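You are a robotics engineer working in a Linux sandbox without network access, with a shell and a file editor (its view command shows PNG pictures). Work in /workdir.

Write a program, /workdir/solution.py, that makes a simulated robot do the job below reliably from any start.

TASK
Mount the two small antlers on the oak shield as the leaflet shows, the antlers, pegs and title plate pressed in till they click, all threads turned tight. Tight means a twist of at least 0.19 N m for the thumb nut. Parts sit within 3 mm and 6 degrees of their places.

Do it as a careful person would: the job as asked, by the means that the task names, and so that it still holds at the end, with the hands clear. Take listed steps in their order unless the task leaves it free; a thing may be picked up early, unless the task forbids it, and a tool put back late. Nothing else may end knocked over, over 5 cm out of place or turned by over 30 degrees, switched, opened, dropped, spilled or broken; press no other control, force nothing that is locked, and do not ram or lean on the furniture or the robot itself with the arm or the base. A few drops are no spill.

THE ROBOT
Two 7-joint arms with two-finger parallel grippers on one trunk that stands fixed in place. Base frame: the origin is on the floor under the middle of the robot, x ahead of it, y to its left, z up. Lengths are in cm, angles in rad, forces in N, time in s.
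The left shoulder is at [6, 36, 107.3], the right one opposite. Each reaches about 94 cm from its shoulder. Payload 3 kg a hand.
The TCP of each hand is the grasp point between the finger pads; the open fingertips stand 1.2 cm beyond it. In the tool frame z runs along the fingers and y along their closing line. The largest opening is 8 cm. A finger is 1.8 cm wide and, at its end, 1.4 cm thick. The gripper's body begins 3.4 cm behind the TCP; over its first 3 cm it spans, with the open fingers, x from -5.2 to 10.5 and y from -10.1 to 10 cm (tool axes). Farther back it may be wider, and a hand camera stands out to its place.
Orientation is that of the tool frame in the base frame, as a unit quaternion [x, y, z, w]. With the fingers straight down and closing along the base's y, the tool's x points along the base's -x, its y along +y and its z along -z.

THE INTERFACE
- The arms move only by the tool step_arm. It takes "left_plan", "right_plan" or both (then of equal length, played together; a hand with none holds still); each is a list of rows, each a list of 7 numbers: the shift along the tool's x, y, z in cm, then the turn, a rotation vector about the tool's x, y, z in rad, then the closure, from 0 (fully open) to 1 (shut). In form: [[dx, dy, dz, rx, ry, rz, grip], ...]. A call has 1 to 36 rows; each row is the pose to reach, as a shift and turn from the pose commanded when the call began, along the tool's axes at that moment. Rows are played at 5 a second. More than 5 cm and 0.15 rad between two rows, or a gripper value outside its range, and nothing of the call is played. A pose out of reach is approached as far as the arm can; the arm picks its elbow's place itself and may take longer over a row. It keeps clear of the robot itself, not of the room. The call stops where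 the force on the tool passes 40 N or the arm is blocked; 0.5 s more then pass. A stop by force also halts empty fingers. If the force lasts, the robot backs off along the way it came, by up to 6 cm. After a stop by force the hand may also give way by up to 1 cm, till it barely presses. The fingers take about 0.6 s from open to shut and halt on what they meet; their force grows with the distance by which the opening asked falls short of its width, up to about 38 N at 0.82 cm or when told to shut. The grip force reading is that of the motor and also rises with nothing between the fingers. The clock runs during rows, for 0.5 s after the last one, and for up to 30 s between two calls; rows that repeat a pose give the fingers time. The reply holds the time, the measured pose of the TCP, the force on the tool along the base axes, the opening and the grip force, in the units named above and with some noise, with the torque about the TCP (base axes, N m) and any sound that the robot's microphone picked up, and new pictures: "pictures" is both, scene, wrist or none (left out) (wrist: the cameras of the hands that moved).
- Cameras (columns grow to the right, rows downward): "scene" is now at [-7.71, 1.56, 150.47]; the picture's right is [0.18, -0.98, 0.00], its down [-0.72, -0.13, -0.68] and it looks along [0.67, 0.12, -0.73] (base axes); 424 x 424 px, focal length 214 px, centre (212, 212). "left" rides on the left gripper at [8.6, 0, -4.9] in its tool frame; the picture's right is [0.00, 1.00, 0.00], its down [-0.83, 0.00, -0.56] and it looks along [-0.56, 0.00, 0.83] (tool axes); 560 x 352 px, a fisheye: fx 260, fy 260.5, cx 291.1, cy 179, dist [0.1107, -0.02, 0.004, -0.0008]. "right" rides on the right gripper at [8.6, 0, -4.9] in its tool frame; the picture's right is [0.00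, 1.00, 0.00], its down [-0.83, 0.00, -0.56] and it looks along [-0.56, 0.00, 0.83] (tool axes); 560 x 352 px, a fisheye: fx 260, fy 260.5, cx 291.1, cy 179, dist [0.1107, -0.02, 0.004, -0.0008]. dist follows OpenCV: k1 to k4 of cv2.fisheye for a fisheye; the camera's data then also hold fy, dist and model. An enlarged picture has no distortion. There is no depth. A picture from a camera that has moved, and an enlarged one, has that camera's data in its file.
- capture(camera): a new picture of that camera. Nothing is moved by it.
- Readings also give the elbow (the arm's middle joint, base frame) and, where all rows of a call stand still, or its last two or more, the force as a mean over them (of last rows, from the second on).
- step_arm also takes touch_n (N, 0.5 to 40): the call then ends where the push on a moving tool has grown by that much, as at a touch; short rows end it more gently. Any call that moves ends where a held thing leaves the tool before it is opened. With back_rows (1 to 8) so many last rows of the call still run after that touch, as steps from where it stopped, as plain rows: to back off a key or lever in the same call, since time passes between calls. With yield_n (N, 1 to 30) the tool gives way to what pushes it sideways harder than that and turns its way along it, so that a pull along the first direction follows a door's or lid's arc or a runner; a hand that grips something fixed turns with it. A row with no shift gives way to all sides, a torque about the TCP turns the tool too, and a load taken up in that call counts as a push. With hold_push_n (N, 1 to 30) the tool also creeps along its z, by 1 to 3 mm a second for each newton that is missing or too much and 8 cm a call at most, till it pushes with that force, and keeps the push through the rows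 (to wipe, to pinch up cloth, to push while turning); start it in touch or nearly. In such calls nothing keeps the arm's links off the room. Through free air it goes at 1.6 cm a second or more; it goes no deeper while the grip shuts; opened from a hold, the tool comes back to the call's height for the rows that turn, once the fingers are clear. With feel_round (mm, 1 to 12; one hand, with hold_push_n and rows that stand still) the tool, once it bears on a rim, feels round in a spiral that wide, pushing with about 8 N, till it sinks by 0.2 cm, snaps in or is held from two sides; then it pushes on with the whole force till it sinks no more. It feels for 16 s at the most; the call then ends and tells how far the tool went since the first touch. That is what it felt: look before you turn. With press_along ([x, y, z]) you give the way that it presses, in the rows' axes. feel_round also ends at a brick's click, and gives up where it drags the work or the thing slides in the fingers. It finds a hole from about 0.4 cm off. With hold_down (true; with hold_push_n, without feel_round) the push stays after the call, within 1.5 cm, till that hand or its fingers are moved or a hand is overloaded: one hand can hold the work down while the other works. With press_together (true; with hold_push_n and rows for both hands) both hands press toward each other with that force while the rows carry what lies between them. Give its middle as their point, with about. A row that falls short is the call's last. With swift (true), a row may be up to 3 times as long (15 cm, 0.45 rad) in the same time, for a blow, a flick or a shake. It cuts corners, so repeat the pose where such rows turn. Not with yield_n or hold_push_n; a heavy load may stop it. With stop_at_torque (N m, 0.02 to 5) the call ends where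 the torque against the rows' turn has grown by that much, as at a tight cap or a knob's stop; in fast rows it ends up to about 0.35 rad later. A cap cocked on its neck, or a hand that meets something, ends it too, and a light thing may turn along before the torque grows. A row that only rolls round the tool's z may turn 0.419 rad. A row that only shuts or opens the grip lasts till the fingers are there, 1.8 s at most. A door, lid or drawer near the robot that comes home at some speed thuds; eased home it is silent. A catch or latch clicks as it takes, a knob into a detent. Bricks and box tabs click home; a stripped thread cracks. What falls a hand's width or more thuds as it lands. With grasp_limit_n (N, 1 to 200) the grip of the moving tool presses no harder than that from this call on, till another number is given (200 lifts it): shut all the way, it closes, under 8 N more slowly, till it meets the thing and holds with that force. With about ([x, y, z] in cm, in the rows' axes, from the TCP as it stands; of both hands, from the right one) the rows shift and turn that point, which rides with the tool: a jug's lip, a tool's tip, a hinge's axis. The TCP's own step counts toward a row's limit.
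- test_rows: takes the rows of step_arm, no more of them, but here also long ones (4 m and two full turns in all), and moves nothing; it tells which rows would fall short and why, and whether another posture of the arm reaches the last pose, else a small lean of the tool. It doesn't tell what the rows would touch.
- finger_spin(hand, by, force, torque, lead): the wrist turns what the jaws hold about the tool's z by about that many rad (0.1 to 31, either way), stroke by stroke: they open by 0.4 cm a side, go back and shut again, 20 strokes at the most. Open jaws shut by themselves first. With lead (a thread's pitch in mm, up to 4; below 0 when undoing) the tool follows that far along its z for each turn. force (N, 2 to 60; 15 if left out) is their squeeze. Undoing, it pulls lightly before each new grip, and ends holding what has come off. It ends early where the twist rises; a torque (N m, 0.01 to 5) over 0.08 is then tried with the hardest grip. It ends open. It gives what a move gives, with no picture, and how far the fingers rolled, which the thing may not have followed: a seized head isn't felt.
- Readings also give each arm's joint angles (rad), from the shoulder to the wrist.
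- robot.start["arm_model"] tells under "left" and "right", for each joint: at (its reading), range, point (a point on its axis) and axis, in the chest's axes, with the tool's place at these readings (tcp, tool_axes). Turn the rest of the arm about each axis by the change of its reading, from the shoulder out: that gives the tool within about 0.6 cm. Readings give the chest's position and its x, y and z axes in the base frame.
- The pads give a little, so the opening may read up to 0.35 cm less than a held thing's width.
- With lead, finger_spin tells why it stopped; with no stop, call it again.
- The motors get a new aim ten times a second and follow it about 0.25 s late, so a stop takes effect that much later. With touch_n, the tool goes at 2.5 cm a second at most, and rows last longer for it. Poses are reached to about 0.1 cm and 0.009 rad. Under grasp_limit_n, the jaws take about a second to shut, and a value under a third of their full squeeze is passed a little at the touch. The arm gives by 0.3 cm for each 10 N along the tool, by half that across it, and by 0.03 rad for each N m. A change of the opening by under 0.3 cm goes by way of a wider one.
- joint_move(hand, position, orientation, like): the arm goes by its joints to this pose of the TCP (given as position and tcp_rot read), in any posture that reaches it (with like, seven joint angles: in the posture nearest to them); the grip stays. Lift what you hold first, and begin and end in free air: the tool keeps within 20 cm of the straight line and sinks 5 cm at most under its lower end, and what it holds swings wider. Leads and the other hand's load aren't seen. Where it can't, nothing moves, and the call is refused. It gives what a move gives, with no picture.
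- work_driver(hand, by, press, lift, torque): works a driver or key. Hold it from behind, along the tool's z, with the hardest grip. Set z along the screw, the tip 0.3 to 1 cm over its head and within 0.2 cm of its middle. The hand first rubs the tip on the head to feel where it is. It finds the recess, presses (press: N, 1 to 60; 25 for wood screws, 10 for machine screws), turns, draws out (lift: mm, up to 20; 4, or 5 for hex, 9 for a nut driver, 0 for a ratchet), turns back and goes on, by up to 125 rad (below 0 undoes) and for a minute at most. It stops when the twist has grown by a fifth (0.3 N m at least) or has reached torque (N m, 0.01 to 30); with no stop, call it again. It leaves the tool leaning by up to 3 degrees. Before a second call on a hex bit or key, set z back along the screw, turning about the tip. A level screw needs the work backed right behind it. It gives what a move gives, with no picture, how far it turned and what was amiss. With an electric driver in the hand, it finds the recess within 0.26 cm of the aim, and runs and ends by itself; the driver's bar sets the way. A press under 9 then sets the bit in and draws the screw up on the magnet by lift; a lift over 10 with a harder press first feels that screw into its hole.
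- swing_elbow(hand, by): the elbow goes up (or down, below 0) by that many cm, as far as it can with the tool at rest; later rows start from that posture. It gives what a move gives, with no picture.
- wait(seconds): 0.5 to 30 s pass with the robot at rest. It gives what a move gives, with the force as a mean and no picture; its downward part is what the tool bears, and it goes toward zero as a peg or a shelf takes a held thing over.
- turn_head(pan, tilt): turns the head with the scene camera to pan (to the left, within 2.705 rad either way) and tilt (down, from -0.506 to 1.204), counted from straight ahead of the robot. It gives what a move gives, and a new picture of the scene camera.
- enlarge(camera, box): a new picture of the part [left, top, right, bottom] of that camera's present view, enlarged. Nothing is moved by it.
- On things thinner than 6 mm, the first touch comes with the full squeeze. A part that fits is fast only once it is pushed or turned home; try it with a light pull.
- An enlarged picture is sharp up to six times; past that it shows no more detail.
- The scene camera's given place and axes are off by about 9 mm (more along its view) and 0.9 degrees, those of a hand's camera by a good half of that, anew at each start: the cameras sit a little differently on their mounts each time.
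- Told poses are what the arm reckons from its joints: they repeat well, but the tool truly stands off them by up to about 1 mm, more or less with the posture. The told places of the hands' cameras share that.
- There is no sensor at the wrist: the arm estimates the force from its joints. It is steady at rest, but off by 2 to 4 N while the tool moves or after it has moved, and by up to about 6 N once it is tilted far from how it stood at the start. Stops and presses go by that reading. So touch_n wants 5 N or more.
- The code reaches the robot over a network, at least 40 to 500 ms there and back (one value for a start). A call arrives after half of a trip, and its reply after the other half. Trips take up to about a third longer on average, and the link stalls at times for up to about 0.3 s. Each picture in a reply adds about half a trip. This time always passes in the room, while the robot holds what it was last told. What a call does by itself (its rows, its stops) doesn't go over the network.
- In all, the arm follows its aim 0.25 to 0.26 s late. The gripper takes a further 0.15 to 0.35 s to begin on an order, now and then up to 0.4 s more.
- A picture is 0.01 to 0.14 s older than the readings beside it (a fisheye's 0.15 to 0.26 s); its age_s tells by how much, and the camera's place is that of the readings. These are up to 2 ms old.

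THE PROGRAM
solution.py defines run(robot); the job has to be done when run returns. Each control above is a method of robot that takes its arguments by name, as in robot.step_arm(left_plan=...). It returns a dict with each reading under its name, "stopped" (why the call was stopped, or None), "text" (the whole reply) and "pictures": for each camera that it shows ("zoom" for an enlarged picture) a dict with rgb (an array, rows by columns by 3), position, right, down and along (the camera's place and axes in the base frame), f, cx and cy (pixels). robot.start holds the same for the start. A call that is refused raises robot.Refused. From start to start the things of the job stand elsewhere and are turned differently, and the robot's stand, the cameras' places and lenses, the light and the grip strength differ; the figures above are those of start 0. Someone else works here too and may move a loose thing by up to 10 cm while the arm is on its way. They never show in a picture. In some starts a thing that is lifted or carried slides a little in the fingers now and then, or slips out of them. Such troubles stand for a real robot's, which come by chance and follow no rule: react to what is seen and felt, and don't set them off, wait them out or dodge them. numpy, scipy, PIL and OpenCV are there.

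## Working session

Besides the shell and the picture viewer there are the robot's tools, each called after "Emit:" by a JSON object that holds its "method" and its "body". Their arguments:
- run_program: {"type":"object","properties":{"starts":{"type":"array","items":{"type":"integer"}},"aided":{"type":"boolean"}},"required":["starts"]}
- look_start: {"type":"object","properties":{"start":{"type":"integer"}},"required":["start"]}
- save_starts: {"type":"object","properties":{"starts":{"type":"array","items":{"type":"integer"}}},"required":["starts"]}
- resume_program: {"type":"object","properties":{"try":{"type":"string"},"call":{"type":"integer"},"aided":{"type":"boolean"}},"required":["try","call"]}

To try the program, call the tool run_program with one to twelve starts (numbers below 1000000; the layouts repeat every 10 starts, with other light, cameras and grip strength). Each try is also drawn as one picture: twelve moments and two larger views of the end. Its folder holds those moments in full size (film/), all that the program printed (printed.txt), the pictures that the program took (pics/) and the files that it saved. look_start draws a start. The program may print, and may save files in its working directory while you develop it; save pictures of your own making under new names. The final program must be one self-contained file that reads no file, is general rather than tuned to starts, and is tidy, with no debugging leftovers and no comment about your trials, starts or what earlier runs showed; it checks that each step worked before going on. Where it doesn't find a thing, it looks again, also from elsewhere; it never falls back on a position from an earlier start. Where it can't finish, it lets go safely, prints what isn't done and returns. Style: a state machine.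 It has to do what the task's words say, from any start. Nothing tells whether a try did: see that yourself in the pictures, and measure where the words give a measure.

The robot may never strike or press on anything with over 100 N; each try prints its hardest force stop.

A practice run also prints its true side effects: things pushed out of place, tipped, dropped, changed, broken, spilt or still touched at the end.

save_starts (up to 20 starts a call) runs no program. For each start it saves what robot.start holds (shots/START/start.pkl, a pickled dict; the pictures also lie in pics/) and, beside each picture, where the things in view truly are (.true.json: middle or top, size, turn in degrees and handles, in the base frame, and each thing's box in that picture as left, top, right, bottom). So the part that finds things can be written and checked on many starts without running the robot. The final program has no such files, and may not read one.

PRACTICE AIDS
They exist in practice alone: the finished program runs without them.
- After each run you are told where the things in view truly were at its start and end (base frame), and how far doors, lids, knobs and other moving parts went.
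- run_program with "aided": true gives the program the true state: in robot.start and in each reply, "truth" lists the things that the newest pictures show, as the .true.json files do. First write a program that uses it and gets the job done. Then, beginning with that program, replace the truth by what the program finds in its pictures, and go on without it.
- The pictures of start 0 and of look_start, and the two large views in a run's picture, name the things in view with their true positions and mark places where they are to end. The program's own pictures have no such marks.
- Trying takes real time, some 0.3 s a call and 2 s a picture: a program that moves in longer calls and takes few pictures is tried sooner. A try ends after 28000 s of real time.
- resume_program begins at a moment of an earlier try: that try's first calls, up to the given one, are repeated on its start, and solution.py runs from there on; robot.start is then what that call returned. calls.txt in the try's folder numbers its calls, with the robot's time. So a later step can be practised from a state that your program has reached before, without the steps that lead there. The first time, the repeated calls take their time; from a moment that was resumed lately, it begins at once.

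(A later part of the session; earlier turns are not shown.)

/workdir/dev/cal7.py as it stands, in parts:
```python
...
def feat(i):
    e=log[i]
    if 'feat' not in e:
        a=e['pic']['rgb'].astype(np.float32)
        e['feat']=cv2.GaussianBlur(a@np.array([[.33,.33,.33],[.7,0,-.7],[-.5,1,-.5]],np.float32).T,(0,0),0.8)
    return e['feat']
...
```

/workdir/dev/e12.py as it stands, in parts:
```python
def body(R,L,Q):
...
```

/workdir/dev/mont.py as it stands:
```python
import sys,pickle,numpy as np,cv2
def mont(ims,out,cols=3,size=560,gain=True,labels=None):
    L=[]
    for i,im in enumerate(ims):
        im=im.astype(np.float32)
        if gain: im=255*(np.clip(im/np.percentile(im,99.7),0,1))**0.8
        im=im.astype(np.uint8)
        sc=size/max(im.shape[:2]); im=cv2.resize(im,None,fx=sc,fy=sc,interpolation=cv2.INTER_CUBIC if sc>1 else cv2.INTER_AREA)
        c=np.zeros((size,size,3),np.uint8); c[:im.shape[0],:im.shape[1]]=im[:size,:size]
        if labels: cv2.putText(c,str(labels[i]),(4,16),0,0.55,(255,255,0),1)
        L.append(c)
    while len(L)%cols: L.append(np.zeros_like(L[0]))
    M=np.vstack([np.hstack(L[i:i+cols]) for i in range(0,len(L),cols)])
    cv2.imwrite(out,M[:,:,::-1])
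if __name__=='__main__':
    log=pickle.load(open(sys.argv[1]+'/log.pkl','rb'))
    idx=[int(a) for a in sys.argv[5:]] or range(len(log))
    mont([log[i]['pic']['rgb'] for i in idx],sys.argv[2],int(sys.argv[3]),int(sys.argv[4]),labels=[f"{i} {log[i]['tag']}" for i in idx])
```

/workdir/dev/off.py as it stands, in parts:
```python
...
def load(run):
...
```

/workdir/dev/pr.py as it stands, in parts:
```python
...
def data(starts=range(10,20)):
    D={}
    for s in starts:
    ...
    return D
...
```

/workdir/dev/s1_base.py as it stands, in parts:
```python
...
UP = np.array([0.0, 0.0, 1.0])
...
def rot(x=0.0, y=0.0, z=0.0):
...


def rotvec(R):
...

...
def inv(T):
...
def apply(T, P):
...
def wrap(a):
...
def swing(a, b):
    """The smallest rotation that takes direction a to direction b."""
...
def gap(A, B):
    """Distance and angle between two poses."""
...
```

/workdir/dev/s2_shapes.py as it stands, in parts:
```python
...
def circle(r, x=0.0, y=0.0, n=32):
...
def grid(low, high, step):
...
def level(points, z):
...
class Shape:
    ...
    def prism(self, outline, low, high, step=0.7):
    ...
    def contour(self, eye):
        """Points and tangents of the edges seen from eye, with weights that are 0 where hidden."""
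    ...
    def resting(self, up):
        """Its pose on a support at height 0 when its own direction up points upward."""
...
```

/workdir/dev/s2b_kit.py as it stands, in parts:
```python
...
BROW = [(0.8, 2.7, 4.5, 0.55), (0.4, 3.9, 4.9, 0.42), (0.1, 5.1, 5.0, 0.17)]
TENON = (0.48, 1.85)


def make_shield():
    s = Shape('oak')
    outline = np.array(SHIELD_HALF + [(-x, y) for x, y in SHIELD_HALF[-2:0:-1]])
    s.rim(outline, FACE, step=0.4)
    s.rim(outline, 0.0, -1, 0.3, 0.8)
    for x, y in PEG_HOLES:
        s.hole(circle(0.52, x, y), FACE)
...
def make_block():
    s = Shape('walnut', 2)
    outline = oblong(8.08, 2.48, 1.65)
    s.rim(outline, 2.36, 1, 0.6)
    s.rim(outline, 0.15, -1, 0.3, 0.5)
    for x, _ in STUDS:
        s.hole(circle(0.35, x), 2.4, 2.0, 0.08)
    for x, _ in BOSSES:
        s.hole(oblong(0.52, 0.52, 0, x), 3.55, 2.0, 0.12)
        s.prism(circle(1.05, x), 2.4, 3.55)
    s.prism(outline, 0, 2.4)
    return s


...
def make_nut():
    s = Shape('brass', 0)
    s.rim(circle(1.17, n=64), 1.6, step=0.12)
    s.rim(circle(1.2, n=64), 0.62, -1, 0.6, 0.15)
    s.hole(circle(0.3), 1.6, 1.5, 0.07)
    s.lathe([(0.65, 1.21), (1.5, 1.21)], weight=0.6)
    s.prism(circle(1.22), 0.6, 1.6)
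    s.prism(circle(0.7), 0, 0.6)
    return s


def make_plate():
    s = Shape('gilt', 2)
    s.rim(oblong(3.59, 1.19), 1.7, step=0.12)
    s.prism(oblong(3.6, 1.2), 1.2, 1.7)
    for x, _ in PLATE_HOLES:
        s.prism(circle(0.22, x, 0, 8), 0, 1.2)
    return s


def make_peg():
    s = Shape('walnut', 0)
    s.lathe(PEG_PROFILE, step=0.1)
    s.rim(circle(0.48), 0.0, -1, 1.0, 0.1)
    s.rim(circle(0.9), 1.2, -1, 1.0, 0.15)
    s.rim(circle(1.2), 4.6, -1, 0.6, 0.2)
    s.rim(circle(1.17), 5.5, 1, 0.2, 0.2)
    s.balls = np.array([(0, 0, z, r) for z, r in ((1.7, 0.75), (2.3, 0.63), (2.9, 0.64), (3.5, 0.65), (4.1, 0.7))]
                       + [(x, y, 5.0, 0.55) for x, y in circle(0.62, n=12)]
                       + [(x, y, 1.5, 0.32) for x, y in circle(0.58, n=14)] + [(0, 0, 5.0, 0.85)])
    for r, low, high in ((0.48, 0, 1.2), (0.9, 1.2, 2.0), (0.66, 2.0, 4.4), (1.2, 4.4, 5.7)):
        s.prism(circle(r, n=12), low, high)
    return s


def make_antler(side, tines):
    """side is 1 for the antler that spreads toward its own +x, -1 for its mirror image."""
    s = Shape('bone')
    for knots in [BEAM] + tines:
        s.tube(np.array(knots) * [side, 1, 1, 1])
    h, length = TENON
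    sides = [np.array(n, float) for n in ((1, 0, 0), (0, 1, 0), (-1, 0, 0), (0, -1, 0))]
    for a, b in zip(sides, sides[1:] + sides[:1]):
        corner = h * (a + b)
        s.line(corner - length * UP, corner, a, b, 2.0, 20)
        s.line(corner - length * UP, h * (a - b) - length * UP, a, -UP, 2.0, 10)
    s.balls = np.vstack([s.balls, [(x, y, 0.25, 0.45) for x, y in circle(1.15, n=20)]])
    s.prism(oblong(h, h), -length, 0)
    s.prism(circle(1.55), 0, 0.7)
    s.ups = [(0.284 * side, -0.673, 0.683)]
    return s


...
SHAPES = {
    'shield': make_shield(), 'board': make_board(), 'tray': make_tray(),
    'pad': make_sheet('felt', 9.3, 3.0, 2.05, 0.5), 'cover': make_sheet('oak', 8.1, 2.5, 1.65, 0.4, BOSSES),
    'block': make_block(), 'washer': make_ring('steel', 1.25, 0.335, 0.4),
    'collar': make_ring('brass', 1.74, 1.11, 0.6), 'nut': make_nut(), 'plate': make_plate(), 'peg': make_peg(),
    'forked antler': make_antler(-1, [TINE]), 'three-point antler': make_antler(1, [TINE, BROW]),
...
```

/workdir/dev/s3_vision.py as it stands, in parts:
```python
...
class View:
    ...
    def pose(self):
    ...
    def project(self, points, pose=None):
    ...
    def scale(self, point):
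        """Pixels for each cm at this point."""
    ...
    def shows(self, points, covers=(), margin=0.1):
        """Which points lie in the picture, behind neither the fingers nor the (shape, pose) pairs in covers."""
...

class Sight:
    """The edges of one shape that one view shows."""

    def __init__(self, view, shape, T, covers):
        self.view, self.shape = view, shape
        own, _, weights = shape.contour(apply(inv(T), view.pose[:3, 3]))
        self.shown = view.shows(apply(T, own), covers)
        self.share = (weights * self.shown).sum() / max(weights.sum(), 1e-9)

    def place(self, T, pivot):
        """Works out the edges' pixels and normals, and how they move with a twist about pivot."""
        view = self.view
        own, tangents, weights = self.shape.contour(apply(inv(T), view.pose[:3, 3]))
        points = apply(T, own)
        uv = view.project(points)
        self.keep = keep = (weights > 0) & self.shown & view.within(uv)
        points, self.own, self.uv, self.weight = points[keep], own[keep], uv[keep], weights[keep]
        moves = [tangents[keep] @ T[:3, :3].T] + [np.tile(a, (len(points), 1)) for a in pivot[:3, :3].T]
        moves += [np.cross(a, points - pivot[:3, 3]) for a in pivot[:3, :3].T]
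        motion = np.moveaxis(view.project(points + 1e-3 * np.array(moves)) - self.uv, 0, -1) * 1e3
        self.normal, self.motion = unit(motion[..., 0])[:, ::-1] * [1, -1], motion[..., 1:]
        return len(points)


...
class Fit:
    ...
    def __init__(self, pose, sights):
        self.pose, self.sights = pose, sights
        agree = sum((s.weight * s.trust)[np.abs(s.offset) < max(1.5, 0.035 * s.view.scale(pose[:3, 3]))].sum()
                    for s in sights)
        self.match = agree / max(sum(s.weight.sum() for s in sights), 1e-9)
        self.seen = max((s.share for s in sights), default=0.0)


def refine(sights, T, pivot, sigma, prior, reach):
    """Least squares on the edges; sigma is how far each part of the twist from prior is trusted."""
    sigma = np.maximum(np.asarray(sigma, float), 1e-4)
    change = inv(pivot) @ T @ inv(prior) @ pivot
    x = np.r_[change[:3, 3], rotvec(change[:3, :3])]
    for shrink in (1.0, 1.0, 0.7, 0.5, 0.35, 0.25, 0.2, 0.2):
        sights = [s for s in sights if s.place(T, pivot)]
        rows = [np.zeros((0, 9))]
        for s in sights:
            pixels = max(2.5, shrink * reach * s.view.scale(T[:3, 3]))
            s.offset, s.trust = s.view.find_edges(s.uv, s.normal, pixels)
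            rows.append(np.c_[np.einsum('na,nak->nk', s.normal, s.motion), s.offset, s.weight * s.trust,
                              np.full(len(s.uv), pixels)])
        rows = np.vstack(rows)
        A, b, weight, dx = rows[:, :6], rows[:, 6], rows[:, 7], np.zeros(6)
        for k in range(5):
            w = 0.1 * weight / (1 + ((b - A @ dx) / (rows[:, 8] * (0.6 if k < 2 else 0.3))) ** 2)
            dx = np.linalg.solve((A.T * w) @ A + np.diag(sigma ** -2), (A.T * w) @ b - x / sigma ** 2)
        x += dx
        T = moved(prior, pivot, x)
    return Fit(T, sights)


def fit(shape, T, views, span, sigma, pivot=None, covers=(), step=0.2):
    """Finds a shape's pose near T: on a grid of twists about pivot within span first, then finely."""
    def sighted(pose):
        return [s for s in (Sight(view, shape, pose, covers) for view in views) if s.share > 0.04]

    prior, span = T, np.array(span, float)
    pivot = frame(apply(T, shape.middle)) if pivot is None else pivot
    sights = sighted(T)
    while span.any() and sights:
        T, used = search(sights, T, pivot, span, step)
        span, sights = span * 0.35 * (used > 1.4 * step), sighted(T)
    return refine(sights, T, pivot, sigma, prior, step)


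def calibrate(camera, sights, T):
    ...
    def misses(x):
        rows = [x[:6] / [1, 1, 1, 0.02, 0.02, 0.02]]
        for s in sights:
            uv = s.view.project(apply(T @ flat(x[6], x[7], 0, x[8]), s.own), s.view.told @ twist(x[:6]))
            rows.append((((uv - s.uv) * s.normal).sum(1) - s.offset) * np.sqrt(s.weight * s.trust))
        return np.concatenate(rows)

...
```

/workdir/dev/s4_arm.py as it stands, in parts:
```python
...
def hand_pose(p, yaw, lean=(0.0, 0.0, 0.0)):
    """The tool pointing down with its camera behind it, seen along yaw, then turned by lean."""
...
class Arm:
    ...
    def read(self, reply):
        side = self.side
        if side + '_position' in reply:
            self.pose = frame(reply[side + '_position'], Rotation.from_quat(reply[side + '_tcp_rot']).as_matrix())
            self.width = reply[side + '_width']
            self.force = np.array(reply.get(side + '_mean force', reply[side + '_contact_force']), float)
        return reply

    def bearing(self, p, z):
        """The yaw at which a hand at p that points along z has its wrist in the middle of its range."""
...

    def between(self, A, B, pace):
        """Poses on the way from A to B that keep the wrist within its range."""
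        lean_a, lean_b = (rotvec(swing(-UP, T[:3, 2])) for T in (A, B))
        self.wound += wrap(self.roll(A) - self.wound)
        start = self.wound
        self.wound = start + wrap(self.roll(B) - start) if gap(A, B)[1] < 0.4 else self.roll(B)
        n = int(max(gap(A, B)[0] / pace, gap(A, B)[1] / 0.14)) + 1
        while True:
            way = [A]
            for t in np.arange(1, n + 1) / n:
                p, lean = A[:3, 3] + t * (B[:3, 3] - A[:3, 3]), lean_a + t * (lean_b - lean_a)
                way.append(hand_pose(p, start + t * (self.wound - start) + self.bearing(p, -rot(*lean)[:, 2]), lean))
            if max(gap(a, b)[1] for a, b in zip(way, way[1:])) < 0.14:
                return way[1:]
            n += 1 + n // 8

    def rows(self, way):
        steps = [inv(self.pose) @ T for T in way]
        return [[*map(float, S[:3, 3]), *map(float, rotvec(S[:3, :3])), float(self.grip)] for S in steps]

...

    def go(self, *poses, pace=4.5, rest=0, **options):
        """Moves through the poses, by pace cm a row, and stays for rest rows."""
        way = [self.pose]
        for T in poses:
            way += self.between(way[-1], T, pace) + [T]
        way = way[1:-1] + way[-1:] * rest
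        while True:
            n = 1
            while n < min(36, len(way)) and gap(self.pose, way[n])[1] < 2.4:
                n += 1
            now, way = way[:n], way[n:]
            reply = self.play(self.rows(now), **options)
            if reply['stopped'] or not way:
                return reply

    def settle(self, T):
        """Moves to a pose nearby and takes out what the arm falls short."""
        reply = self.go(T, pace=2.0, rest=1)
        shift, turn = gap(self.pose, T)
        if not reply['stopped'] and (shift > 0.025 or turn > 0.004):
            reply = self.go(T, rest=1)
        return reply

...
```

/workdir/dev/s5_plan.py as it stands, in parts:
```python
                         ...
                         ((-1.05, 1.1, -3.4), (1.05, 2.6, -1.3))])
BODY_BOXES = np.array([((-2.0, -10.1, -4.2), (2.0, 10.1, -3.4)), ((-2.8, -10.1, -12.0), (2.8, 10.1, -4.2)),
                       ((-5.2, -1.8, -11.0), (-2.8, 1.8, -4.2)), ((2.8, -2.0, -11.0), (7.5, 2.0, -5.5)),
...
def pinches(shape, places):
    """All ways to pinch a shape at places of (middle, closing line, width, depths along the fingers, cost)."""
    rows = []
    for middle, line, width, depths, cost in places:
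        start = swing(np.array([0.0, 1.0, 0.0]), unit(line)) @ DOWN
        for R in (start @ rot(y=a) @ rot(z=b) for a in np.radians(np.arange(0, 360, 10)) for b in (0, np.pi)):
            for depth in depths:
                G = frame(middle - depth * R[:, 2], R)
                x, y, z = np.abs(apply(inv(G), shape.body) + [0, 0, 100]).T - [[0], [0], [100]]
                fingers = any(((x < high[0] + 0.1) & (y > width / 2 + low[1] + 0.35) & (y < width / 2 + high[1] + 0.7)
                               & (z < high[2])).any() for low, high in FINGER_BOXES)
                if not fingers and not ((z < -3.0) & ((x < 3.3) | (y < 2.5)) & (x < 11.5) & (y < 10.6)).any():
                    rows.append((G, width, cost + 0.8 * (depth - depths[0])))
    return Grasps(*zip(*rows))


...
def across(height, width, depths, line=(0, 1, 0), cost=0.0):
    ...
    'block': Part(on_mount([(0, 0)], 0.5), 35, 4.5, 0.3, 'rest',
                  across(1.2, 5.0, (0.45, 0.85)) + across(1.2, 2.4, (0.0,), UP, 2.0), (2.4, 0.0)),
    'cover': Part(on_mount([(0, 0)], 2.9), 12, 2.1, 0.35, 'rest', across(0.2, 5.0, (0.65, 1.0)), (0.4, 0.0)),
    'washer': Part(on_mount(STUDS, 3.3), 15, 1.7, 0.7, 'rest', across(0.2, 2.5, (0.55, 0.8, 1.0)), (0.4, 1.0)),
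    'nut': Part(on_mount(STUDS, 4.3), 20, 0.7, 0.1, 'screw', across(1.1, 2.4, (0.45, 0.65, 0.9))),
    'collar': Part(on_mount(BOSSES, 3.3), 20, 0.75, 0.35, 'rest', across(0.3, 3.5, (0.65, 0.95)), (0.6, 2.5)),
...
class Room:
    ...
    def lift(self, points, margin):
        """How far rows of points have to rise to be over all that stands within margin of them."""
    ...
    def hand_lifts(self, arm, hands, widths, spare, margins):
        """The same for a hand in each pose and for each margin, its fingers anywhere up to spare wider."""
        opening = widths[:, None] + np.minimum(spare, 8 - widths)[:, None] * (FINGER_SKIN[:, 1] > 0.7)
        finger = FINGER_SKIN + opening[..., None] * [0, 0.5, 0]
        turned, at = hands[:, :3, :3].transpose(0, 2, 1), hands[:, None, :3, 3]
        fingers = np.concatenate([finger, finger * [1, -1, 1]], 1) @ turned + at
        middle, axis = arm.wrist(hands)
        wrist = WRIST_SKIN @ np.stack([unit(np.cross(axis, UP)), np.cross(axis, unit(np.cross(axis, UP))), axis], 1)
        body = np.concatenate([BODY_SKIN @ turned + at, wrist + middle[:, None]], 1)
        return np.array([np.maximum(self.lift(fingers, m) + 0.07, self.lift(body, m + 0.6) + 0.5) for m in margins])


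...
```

```bash
cd /workdir/dev && python3 - <<'E'
s=open('s5_plan.py').read()
s=s.replace("self.lift(body, m + 0.6) + 0.5)","self.lift(body, m + 0.6) + m + 0.1)")
s=s.replace("np.arange(0, 360, 10)) for b in","np.arange(0, 360, 5)) for b in")
s=s.replace("across(1.2, 5.0, (0.45, 0.85))","across(1.2, 5.0, (0.45, 0.85, 1.25))")
s=s.replace("across(1.1, 2.4, (0.45, 0.65, 0.9))","across(1.15, 2.4, (0.45, 0.7, 0.95))")
s=s.replace("(2.8, 10.1, -4.2))","(2.8, 10.1, -4.2))").replace("((-2.8, -10.1, -12.0)","((-2.8, -10.1, -10.5)")
open('s5_plan.py','w').write(s)
E
python3 t4.py 10 11 12 13 14 15 16 17 18 19 | grep -v -E '^washer|^forked|^three' | cut -c1-220; python3 t4.py 12 | cut -c1-200
```

```text
pad 108 0.0; block 96 0.0; cover 88 0.0; washer 432 0.0; nut 432 0.0; collar 288 0.0; plate 1084 0.1; peg 306 0.0; forked antler 2612 0.4; three-point antler 2100 0.4; 86 344
== start 10
nut l c2.2 w2.4 lean0.44 roll-2.3 r71 > lean0.44 roll-0.9 r47 up0.00 0.1s
4
== start 11
draw [6.2 6.3 5.6] [-6.216  1.899  0.   ] [2.762 6.094] [0. 0.] (np.float64(5.604340613119812), np.float64(0.2649902841410624)) 1.5999984741210938
nut l c7.4 w2.4 lean0.79 roll-2.9 r44 > lean0.79 roll-0.5 r67 up0.00 0.8s
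nut l c3.4 w2.4 lean0.44 roll0.6 r71 > lean0.44 roll0.2 r63 up0.00 0.1s
collar l c1.5 w3.5 lean0.26 roll0.1 r69 > lean0.26 roll-0.2 r66 up0.24 0.2s
plate r c1.1 w2.4 lean0.00 roll-0.5 r62 > spot [ 56. -20.] | l c0.4 w7.2 lean0.00 roll-1.5 r67 > lean0.00 roll0.8 r64 up0.00 0.4s
4
== start 12
block l c1.9 w5.0 lean0.00 roll-1.1 r70 > lean0.00 roll-0.5 r64 up0.00 0.0s
plate r c3.4 w7.2 lean0.35 roll-0.7 r58 > spot [58. 15.] | l c0.3 w7.2 lean0.00 roll-0.9 r49 > lean0.00 roll1.1 r58 up0.00 0.3s
peg l c2.7 w2.4 lean0.61 roll-2.3 r71 > lean0.61 roll-0.1 r59 up0.00 0.1s
4
== start 13
plate l c8.4 w2.4 lean0.52 roll3.1 r70 > spot [56.  7.] | l c0.4 w7.2 lean0.00 roll-1.8 r50 > lean0.00 roll0.9 r57 up0.00 0.3s
4
== start 14
nut l c5.7 w2.4 lean0.61 roll-2.3 r71 > lean0.61 roll-0.3 r68 up0.00 0.6s
peg l c6.7 w2.4 lean0.79 roll-2.2 r71 > lean0.79 roll1.9 r66 up0.00 0.6s
4
== start 15
block l c2.2 w5.0 lean0.00 roll-0.9 r66 > lean0.00 roll-0.5 r68 up0.00 0.0s
nut l c1.7 w2.4 lean0.35 roll-1.3 r71 > lean0.35 roll-0.6 r68 up0.00 0.2s
plate r c4.7 w7.2 lean0.61 roll-0.0 r56 > lean0.61 roll1.3 r71 up0.48 0.0s
3
== start 16
nut l c2.0 w2.4 lean0.44 roll-2.3 r70 > lean0.44 roll-0.0 r69 up0.00 0.0s
4
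== start 17
nut l c2.5 w2.4 lean0.44 roll-2.6 r71 > lean0.44 roll0.1 r66 up0.00 0.0s
collar l c2.1 w3.5 lean0.26 roll-0.5 r71 > lean0.26 roll-0.1 r60 up0.24 0.2s
plate r c3.9 w7.2 lean0.35 roll-0.7 r70 > lean0.35 roll1.5 r71 up0.30 0.0s
peg r c2.0 w2.4 lean0.52 roll-0.8 r71 > lean0.52 roll-0.2 r61 up0.00 0.1s
3
== start 18
draw [6.2 6.3 5.6] [-1.918 -0.567  0.   ] [0.    1.602] [0. 0.] (np.float64(1.034282270628991), np.float64(0.12866976539598535)) 0.0
nut r c2.8 w2.4 lean0.52 roll1.1 r57 > lean0.52 roll2.4 r70 up0.00 0.1s
collar l c1.5 w3.5 lean0.26 roll0.1 r69 > lean0.26 roll-0.1 r66 up0.24 0.2s
plate l c1.7 w7.2 lean0.17 roll-1.5 r71 > lean0.17 roll0.8 r67 up0.26 0.0s
peg l c2.0 w2.4 lean0.52 roll0.9 r71 > lean0.52 roll0.1 r49 up0.00 0.1s
3
== start 19
nut r c1.0 w2.4 lean0.00 roll-0.1 r63 > spot [ 56. -20.] | l c0.3 w2.4 lean0.00 roll-0.2 r67 > lean0.00 roll0.0 r61 up0.00 1.7s
plate l c2.4 w7.2 lean0.09 roll0.9 r57 > lean0.09 roll0.9 r70 up0.40 0.0s
5
pad 108 0.0; block 96 0.0; cover 88 0.0; washer 432 0.0; nut 432 0.0; collar 288 0.0; plate 1084 0.1; peg 306 0.0; forked antler 2612 0.4; three-point antler 2100 0.4; 86 344
== start 12
pad l c0.9 w6.0 lean0.09 roll-1.3 r53 > lean0.09 roll-0.6 r63 up0.10 0.0s
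block l c1.9 w5.0 lean0.00 roll-1.1 r70 > lean0.00 roll-0.5 r64 up0.00 0.0s
cover l c0.4 w5.0 lean0.00 roll-1.2 r61 > lean0.00 roll-0.5 r63 up0.07 0.0s
washer l c2.2 w2.5 lean0.00 roll-0.3 r56 > lean0.00 roll-0.1 r62 up0.07 0.4s
washer l c2.2 w2.5 lean0.00 roll-0.2 r59 > lean0.00 roll0.1 r65 up0.07 0.3s
nut l c0.3 w2.4 lean0.00 roll0.1 r42 > lean0.00 roll-0.1 r62 up0.00 0.3s
nut l c0.3 w2.4 lean0.00 roll0.6 r51 > lean0.00 roll0.1 r65 up0.00 0.3s
collar l c0.9 w3.5 lean0.00 roll-0.1 r63 > lean0.00 roll-0.0 r63 up0.02 0.2s
collar l c0.9 w3.5 lean0.00 roll-0.0 r67 > lean0.00 roll0.0 r64 up0.02 0.2s
plate r c3.4 w7.2 lean0.35 roll-0.7 r58 > spot [58. 15.] | l c0.3 w7.2 lean0.00 roll-0.9 r49 > lean0.00 roll1.1 r58 up0.00 0.3s
peg l c0.0 w2.4 lean0.00 roll0.0 r55 > lean0.00 roll-0.1 r52 up0.00 0.4s
peg l c2.7 w2.4 lean0.61 roll-2.3 r71 > lean0.61 roll-0.1 r59 up0.00 0.1s
peg l c0.0 w2.4 lean0.00 roll-0.1 r68 > lean0.00 roll0.0 r51 up0.00 0.3s
forked l c2.5 w2.1 lean0.50 roll0.1 r70 > lean0.41 roll1.7 r56 up0.00 z3.7 y[-0.8 -0.5 -0.2] x[ 0.6 -0.7 -0.4] 0.0s
three- r c2.8 w2.2 lean0.29 roll-0.1 r68 > spot [78. -3.] | l c2.1 w2.1 lean0.50 roll1.4 r68 > lean0.41 roll0.5 r57 up0.00 z3.7 y[-0.8  0.5  0.2] x[-0.6 -0.7 -0.4] 0.3s
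4
```

```bash
cd /workdir/dev && cat > t8.py <<'E'
from off import *
for k in ('three-point antler','forked antler'):
    sh=SHAPES[k]; b=sh.balls[:-20]; w=b[:,3]**2*np.r_[norm(np.diff(b[:,:3],axis=0),axis=1).clip(0,.8),.2]
    com=((b[:,:3]*w[:,None]).sum(0)+np.array([0,0,.35])*1.55**2*.7+np.array([0,0,-.9])*.55)/(w.sum()+1.55**2*.7+.55)
    h=ConvexHull(sh.body); out=[]
    for tri,eq in zip(h.simplices,h.equations):
        P=sh.body[tri]; n=eq[:3]; d=-(n@com+eq[3]); q=com+d*n
        m=min(np.cross(P[(i+1)%3]-P[i],q-P[i])@n*np.sign(np.cross(P[1]-P[0],P[2]-P[0])@n)/norm(P[(i+1)%3]-P[i]) for i in range(3))
        if m>-.15: out.append((round(d,2),round(m,2),(-n).round(3).tolist()))
    print(k,com,sh.resting(sh.ups[0])[2,3]); [print('  ',o) for o in sorted(out)]
E
python3 t8.py; grep -h -i -E "heard|snap" /workdir/runs/*/printed.txt | cut -c1-420 | head -8; grep -h -i "spin" /workdir/runs/*/printed.txt | cut -c1-520 | sed -n '1,4p'; grep -h "STOP" /workdir/runs/*/printed.txt | cut -c1-200 | sed 's/[0-9.]\+/N/g' | sort | uniq -c
```

```text
three-point antler [2.939 3.485 4.413] 1.7228462558677775
   (np.float64(1.66), np.float64(0.16), [-0.598, 0.774, -0.209])
   (np.float64(1.67), np.float64(0.14), [-0.701, 0.709, -0.078])
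   (np.float64(1.68), np.float64(-0.09), [-0.745, 0.667, -0.0])
   (np.float64(1.7), np.float64(-0.15), [-0.772, 0.634, 0.049])
   (np.float64(1.7), np.float64(-0.04), [-0.799, 0.592, 0.105])
   (np.float64(1.76), np.float64(0.27), [0.383, 0.156, -0.911])
   (np.float64(1.92), np.float64(0.17), [-0.051, 0.555, -0.83])
   (np.float64(3.09), np.float64(0.38), [0.367, -0.689, 0.625])
   (np.float64(3.12), np.float64(-0.01), [0.263, -0.683, 0.681])
   (np.float64(3.14), np.float64(0.29), [0.815, -0.525, 0.246])
   (np.float64(3.15), np.float64(-0.06), [0.776, -0.553, 0.304])
   (np.float64(3.15), np.float64(0.27), [0.672, -0.606, 0.426])
   (np.float64(3.16), np.float64(-0.07), [0.713, -0.588, 0.382])
   (np.float64(3.33), np.float64(-0.02), [0.956, -0.293, -0.0])
   (np.float64(5.19), np.float64(-0.08), [0.723, -0.652, -0.229])
forked antler [-3.005  3.478  4.401] 1.7228462558677775
   (np.float64(1.62), np.float64(0.08), [0.597, 0.774, -0.212])
   (np.float64(1.62), np.float64(0.18), [0.701, 0.709, -0.078])
   (np.float64(1.63), np.float64(-0.05), [0.745, 0.667, -0.0])
   (np.float64(1.63), np.float64(-0.01), [0.624, 0.761, -0.179])
   (np.float64(1.64), np.float64(0.01), [0.799, 0.591, 0.106])
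   (np.float64(1.79), np.float64(0.24), [-0.425, 0.146, -0.893])
   (np.float64(1.81), np.float64(-0.11), [-0.333, 0.168, -0.928])
   (np.float64(1.93), np.float64(-0.14), [0.051, 0.558, -0.828])
   (np.float64(1.93), np.float64(0.15), [0.051, 0.555, -0.83])
   (np.float64(3.12), np.float64(0.31), [-0.367, -0.689, 0.625])
   (np.float64(3.13), np.float64(0.0), [-0.263, -0.683, 0.681])
   (np.float64(3.19), np.float64(0.32), [-0.672, -0.606, 0.426])
   (np.float64(3.2), np.float64(-0.12), [-0.713, -0.588, 0.382])
   (np.float64(5.25), np.float64(-0.09), [-0.723, -0.652, -0.229])
107 press 15 t 784.5 [74.33 32.1  79.68] w 2.22 gf 38.1 F [-3.62 -1.66 12.83] T [0.11, 0.31, 0.02] heard: snap
63 spin t 257.8 [64.25 20.68 81.72] w 3.74 gf 0.0 F [ 0.25 -3.32 -2.12] T [0.32, 0.08, -0.04] fingers rolled: 19.897 | strokes: 7
65 spin t 321.6 [63.81 20.75 81.56] w 3.74 gf 0.0 F [ 0.38 -0.79 -1.87] T [0.04, -0.03, 0.01] fingers rolled: 15.708 | strokes: 6
67 spin t 375.1 [63.6  20.71 81.58] w 3.67 gf 0.1 F [ 1.57 -3.31 -1.95] T [0.31, 0.14, -0.15] fingers rolled: 7.121 | strokes: 6 | stopped: the twist at the wrist rose to the torque asked for
102 spin t 497.0 [64.69 33.21 81.66] w 3.63 gf 0.0 F [ 3.33 -2.17 -0.76] T [0.18, 0.31, 0.04] fingers rolled: 19.722 | strokes: 7
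      2    STOP N stopped in row N (left hand): it sank and bears again, or is held from two sides; the commanded pose is now the measured one
      8    STOP N stopped in row N (left hand): the force on the tool changed by as much as was asked; the commanded pose now lies on the row's line, as far along as the tool got
      1    STOP N stopped in row N (left hand): the held thing left the tool; the commanded pose is now the measured one
      2    STOP N stopped in row N (right hand): the force on the tool changed by as much as was asked; the commanded pose now lies on the row's line, as far along as the tool got
      3    STOP N the twist at the wrist rose to the torque asked for
```

```bash
cd /workdir/dev && python3 - <<'E'
s=open('s2b_kit.py').read()
s=s.replace("""    s.ups = [(0.284 * side, -0.673, 0.683)]
""","""    s.ups = [(x * side, y, z) for x, y, z in ((0.284, -0.673, 0.683), (0.75, -0.56, 0.33), (0.38, 0.16, -0.91),
                                              (-0.05, 0.56, -0.83), (-0.68, 0.72, -0.1))]
""")
s=s.replace("""    s.prism(outline, 0, 2.4)
    return s""","""    s.prism(outline, 0, 2.4)
    s.ups += [(0, 1, 0), -UP]
    return s""")
s=s.replace("""    s.prism(circle(0.7), 0, 0.6)
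""","""    s.prism(circle(0.7), 0, 0.6)
    s.ups += [(0, 0.77, 0.64), (0, 1, 0), -UP]
""")
s=s.replace("""        s.prism(circle(0.22, x, 0, 8), 0, 1.2)
""","""        s.prism(circle(0.22, x, 0, 8), 0, 1.2)
    s.ups += [(0, 0.775, 0.632), (0, -0.775, 0.632), -UP]
""")
s=s.replace("""        s.prism(circle(r, n=12), low, high)
""","""        s.prism(circle(r, n=12), low, high)
    s.ups += [(0, 0.996, 0.088)]
""")
s=s.replace("""TENON = (0.48, 1.85)
""","""TENON = (0.48, 1.85)
LETTERING = np.array([[' .:+#'.index(shade) for shade in row] for row in (     # on the plate, a cell to the mm
    '  .......  ...    ..   ....                              ',
    ' .++:::+#+:#++++:++::::+#+:. .+++#::++..:.:+:...:++::.   ',
    ' .##:..+#::##+#+:+#+:..:#:.   +#+#+:#+....+#:   .###+.   ',
    ' .##:..+#::####+.::++:.:#:    +#:+#:##:...+#:   .####+.  ',
    ' .++...:+::++:++:::::..:+:.  .:+:++.:++::..::::.:++::+:  ',
    '                  ..                                     ')], np.float32)
""").replace("a cell to the mm","in cells of 1 by 1.5 mm")
open('s2b_kit.py','w').write(s)

s=open('s3_vision.py').read()
old=s[s.index("class Sight:"):s.index("        uv = view.project(points)\n        self.keep")]
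new='''class Sight:
    """The edges that one view shows of a shape, which sits at offset on a thing that stands at T."""

    def __init__(self, view, shape, T, covers, offset=np.eye(4)):
        self.view, self.shape, self.offset = view, shape, offset
        own, _, weights = shape.contour(apply(inv(T @ offset), view.pose[:3, 3]))
        self.shown = view.shows(apply(T @ offset, own), covers)
        self.share = (weights * self.shown).sum() / max(weights.sum(), 1e-9)

    def place(self, T, pivot):
        """Works out the edges' pixels and normals, and how they move with a twist about pivot."""
        view, T = self.view, T @ self.offset
        own, tangents, weights = self.shape.contour(apply(inv(T), view.pose[:3, 3]))
        points = apply(T, own)
'''
s=s.replace(old,new)
s=s.replace("s.offset, s.trust =","s.miss, s.trust =").replace("s.motion), s.offset,","s.motion), s.miss,").replace("np.abs(s.offset)","np.abs(s.miss)").replace("- s.offset) *","- s.miss) *")
old=s[s.index("def fit(shape"):s.index("    prior, span = T,")]
new='''def fit(shape, T, views, span, sigma, pivot=None, covers=(), step=0.2, riders=()):
    """Finds a shape's pose near T: on a grid of twists about pivot within span first, then finely.

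    riders are (shape, offset) pairs that move with it, and whose edges count as its own.
    """
    members = [(shape, np.eye(4)), *riders]

    def sighted(pose):
        hiding = [(own, pose @ offset) for own, offset in members]
        sights = [Sight(view, own, pose, [*covers, *hiding[:k], *hiding[k + 1:]], offset)
                  for view in views for k, (own, offset) in enumerate(members)]
        return [sight for sight in sights if sight.share > 0.04]

'''
s=s.replace(old,new)
s+='''

def legibility(view, T):
    """How much better the lettering reads if the plate stands at T than if it stands half a turn round."""
    cells = level(grid((-0.744, -3.14), (0.75, 3.15), 0.0125)[::-1, :, ::-1], 1.7)
    uv = view.project(apply(T, cells)).astype(np.float32).reshape(120, -1, 2)
    face = -cv2.resize(cv2.remap(view.feat[..., 0], uv, None, cv2.INTER_LINEAR), (63, 10), interpolation=cv2.INTER_AREA)
    right, wrong = (cv2.matchTemplate(face, np.ascontiguousarray(text), cv2.TM_CCOEFF_NORMED).max()
                    for text in (LETTERING, LETTERING[::-1, ::-1]))
    return float(right - wrong)
'''
open('s3_vision.py','w').write(s)

s=open('s4_arm.py').read()
old=s[s.index("    def between(self"):s.index("    def rows(self")]
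new='''    def way(self, poses, pace):
        """Poses on the way through the given ones, each of which is repeated, with the wrist kept in its range."""
        way, roll = [self.pose], self.wound
        for B in poses:
            A = way[-1]
            lean_a, lean_b = (rotvec(swing(-UP, T[:3, 2])) for T in (A, B))
            start = roll + wrap(self.roll(A) - roll)
            shift, turn = gap(A, B)
            roll = start + wrap(self.roll(B) - start) if turn < 0.4 else self.roll(B)
            n = int(max(shift / pace, 1.1 * max(turn, abs(roll - start)) / 0.14)) + 1
            while True:
                leg = [A]
                for t in np.arange(1, n + 1) / n:
                    p, lean = A[:3, 3] + t * (B[:3, 3] - A[:3, 3]), lean_a + t * (lean_b - lean_a)
                    leg.append(hand_pose(p, start + t * (roll - start) + self.bearing(p, -rot(*lean)[:, 2]), lean))
                if max(gap(a, b)[1] for a, b in zip(leg, leg[1:])) < 0.14:
                    break
                n += 1 + n // 8
            way += leg[1:] + [B]
        return way[1:]

'''
s=s.replace(old,new)
old=s[s.index("    def go(self"):s.index("        while True:\n            n = 1\n")]
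new='''    def go(self, *poses, pace=4.0, **options):
        """Moves through the poses, by pace cm a row."""
        way = self.way(poses, pace)
'''
s=s.replace(old,new)
s=s.replace("""reply = self.go(T, pace=2.0, rest=1)""","reply = self.go(T, pace=2.0)").replace("self.go(T, rest=1)","self.go(T)")
s=s.replace("""            self.width = reply[side + '_width']
""","""            self.width = reply[side + '_width']
            self.wound = self.sign * (reply[side + '_joint angles'][6] + np.pi / 4)
""")
open('s4_arm.py','w').write(s)
E
cat > t9.py <<'E'
from pr import *
D=data(); out=[]
for s,(V,cams,P) in D.items():
    T=[T for n,T in P if n=='plate'][0]; cov=[(SHAPES[n],Q) for n,Q in P if n=='peg']; r=[]
    for v in V:
        f=fit(SHAPES['plate'],T,[v],[.3,.3,0,0,0,.03],[.3,.3,.02,.03,.01,.05],covers=cov)
        if f.seen>.99 and f.match>.8: r.append((round(float(v.scale(T[:3,3]))),round(legibility(v,f.pose),2)))
    print(s,sorted(r))
E
python3 t9.py; python3 -c "
import pickle;d=pickle.load(open('/workdir/shots/0/start.pkl','rb'));print(list(d))"; grep -n "mean" /workdir/runs/009_start0/printed.txt | head -3 | cut -c1-300
```

```text
10 [(4, -0.06), (4, 0.16), (7, 0.23), (7, 0.31), (11, 0.32), (13, 0.33), (14, 0.41)]
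11 [(4, 0.26), (5, 0.24), (6, 0.04), (6, 0.2), (8, 0.29), (10, 0.22), (12, 0.26), (14, 0.24)]
12 [(4, 0.07), (6, 0.26), (6, 0.26), (7, 0.17), (7, 0.32), (11, 0.29)]
13 [(5, 0.18), (5, 0.26), (6, 0.25), (7, 0.22), (7, 0.31)]
14 [(4, 0.22), (6, 0.17), (7, 0.31), (7, 0.34), (8, 0.29), (11, 0.33), (12, 0.39), (15, 0.42)]
15 [(4, 0.22), (5, 0.18), (5, 0.23), (6, 0.23), (7, 0.32), (10, 0.35), (10, 0.39)]
16 [(4, 0.21), (6, 0.14), (6, 0.19), (6, 0.2), (7, 0.3), (10, 0.34), (11, 0.42), (14, 0.41)]
17 [(4, 0.04), (5, 0.15), (5, 0.18), (6, 0.2), (8, 0.22), (11, 0.3)]
18 [(4, 0.08), (5, 0.18), (6, 0.28), (6, 0.29), (7, 0.27), (8, 0.2), (8, 0.26), (10, 0.36), (11, 0.35), (13, 0.33)]
19 [(5, 0.23), (5, 0.28), (6, 0.31), (7, 0.3), (10, 0.29)]
['stopped', 'text', 'time', 'left_position', 'left_tcp_rot', 'left_contact_force', 'left_ft_torque', 'left_width', 'left_gripper_force', 'left_joint angles', 'left_elbow', 'right_position', 'right_tcp_rot', 'right_contact_force', 'right_ft_torque', 'right_width', 'right_gripper_force', 'right_joint angles', 'right_elbow', 'chest position', 'chest axes', 'head pan, tilt', 'pictures', 'arm_model']
```

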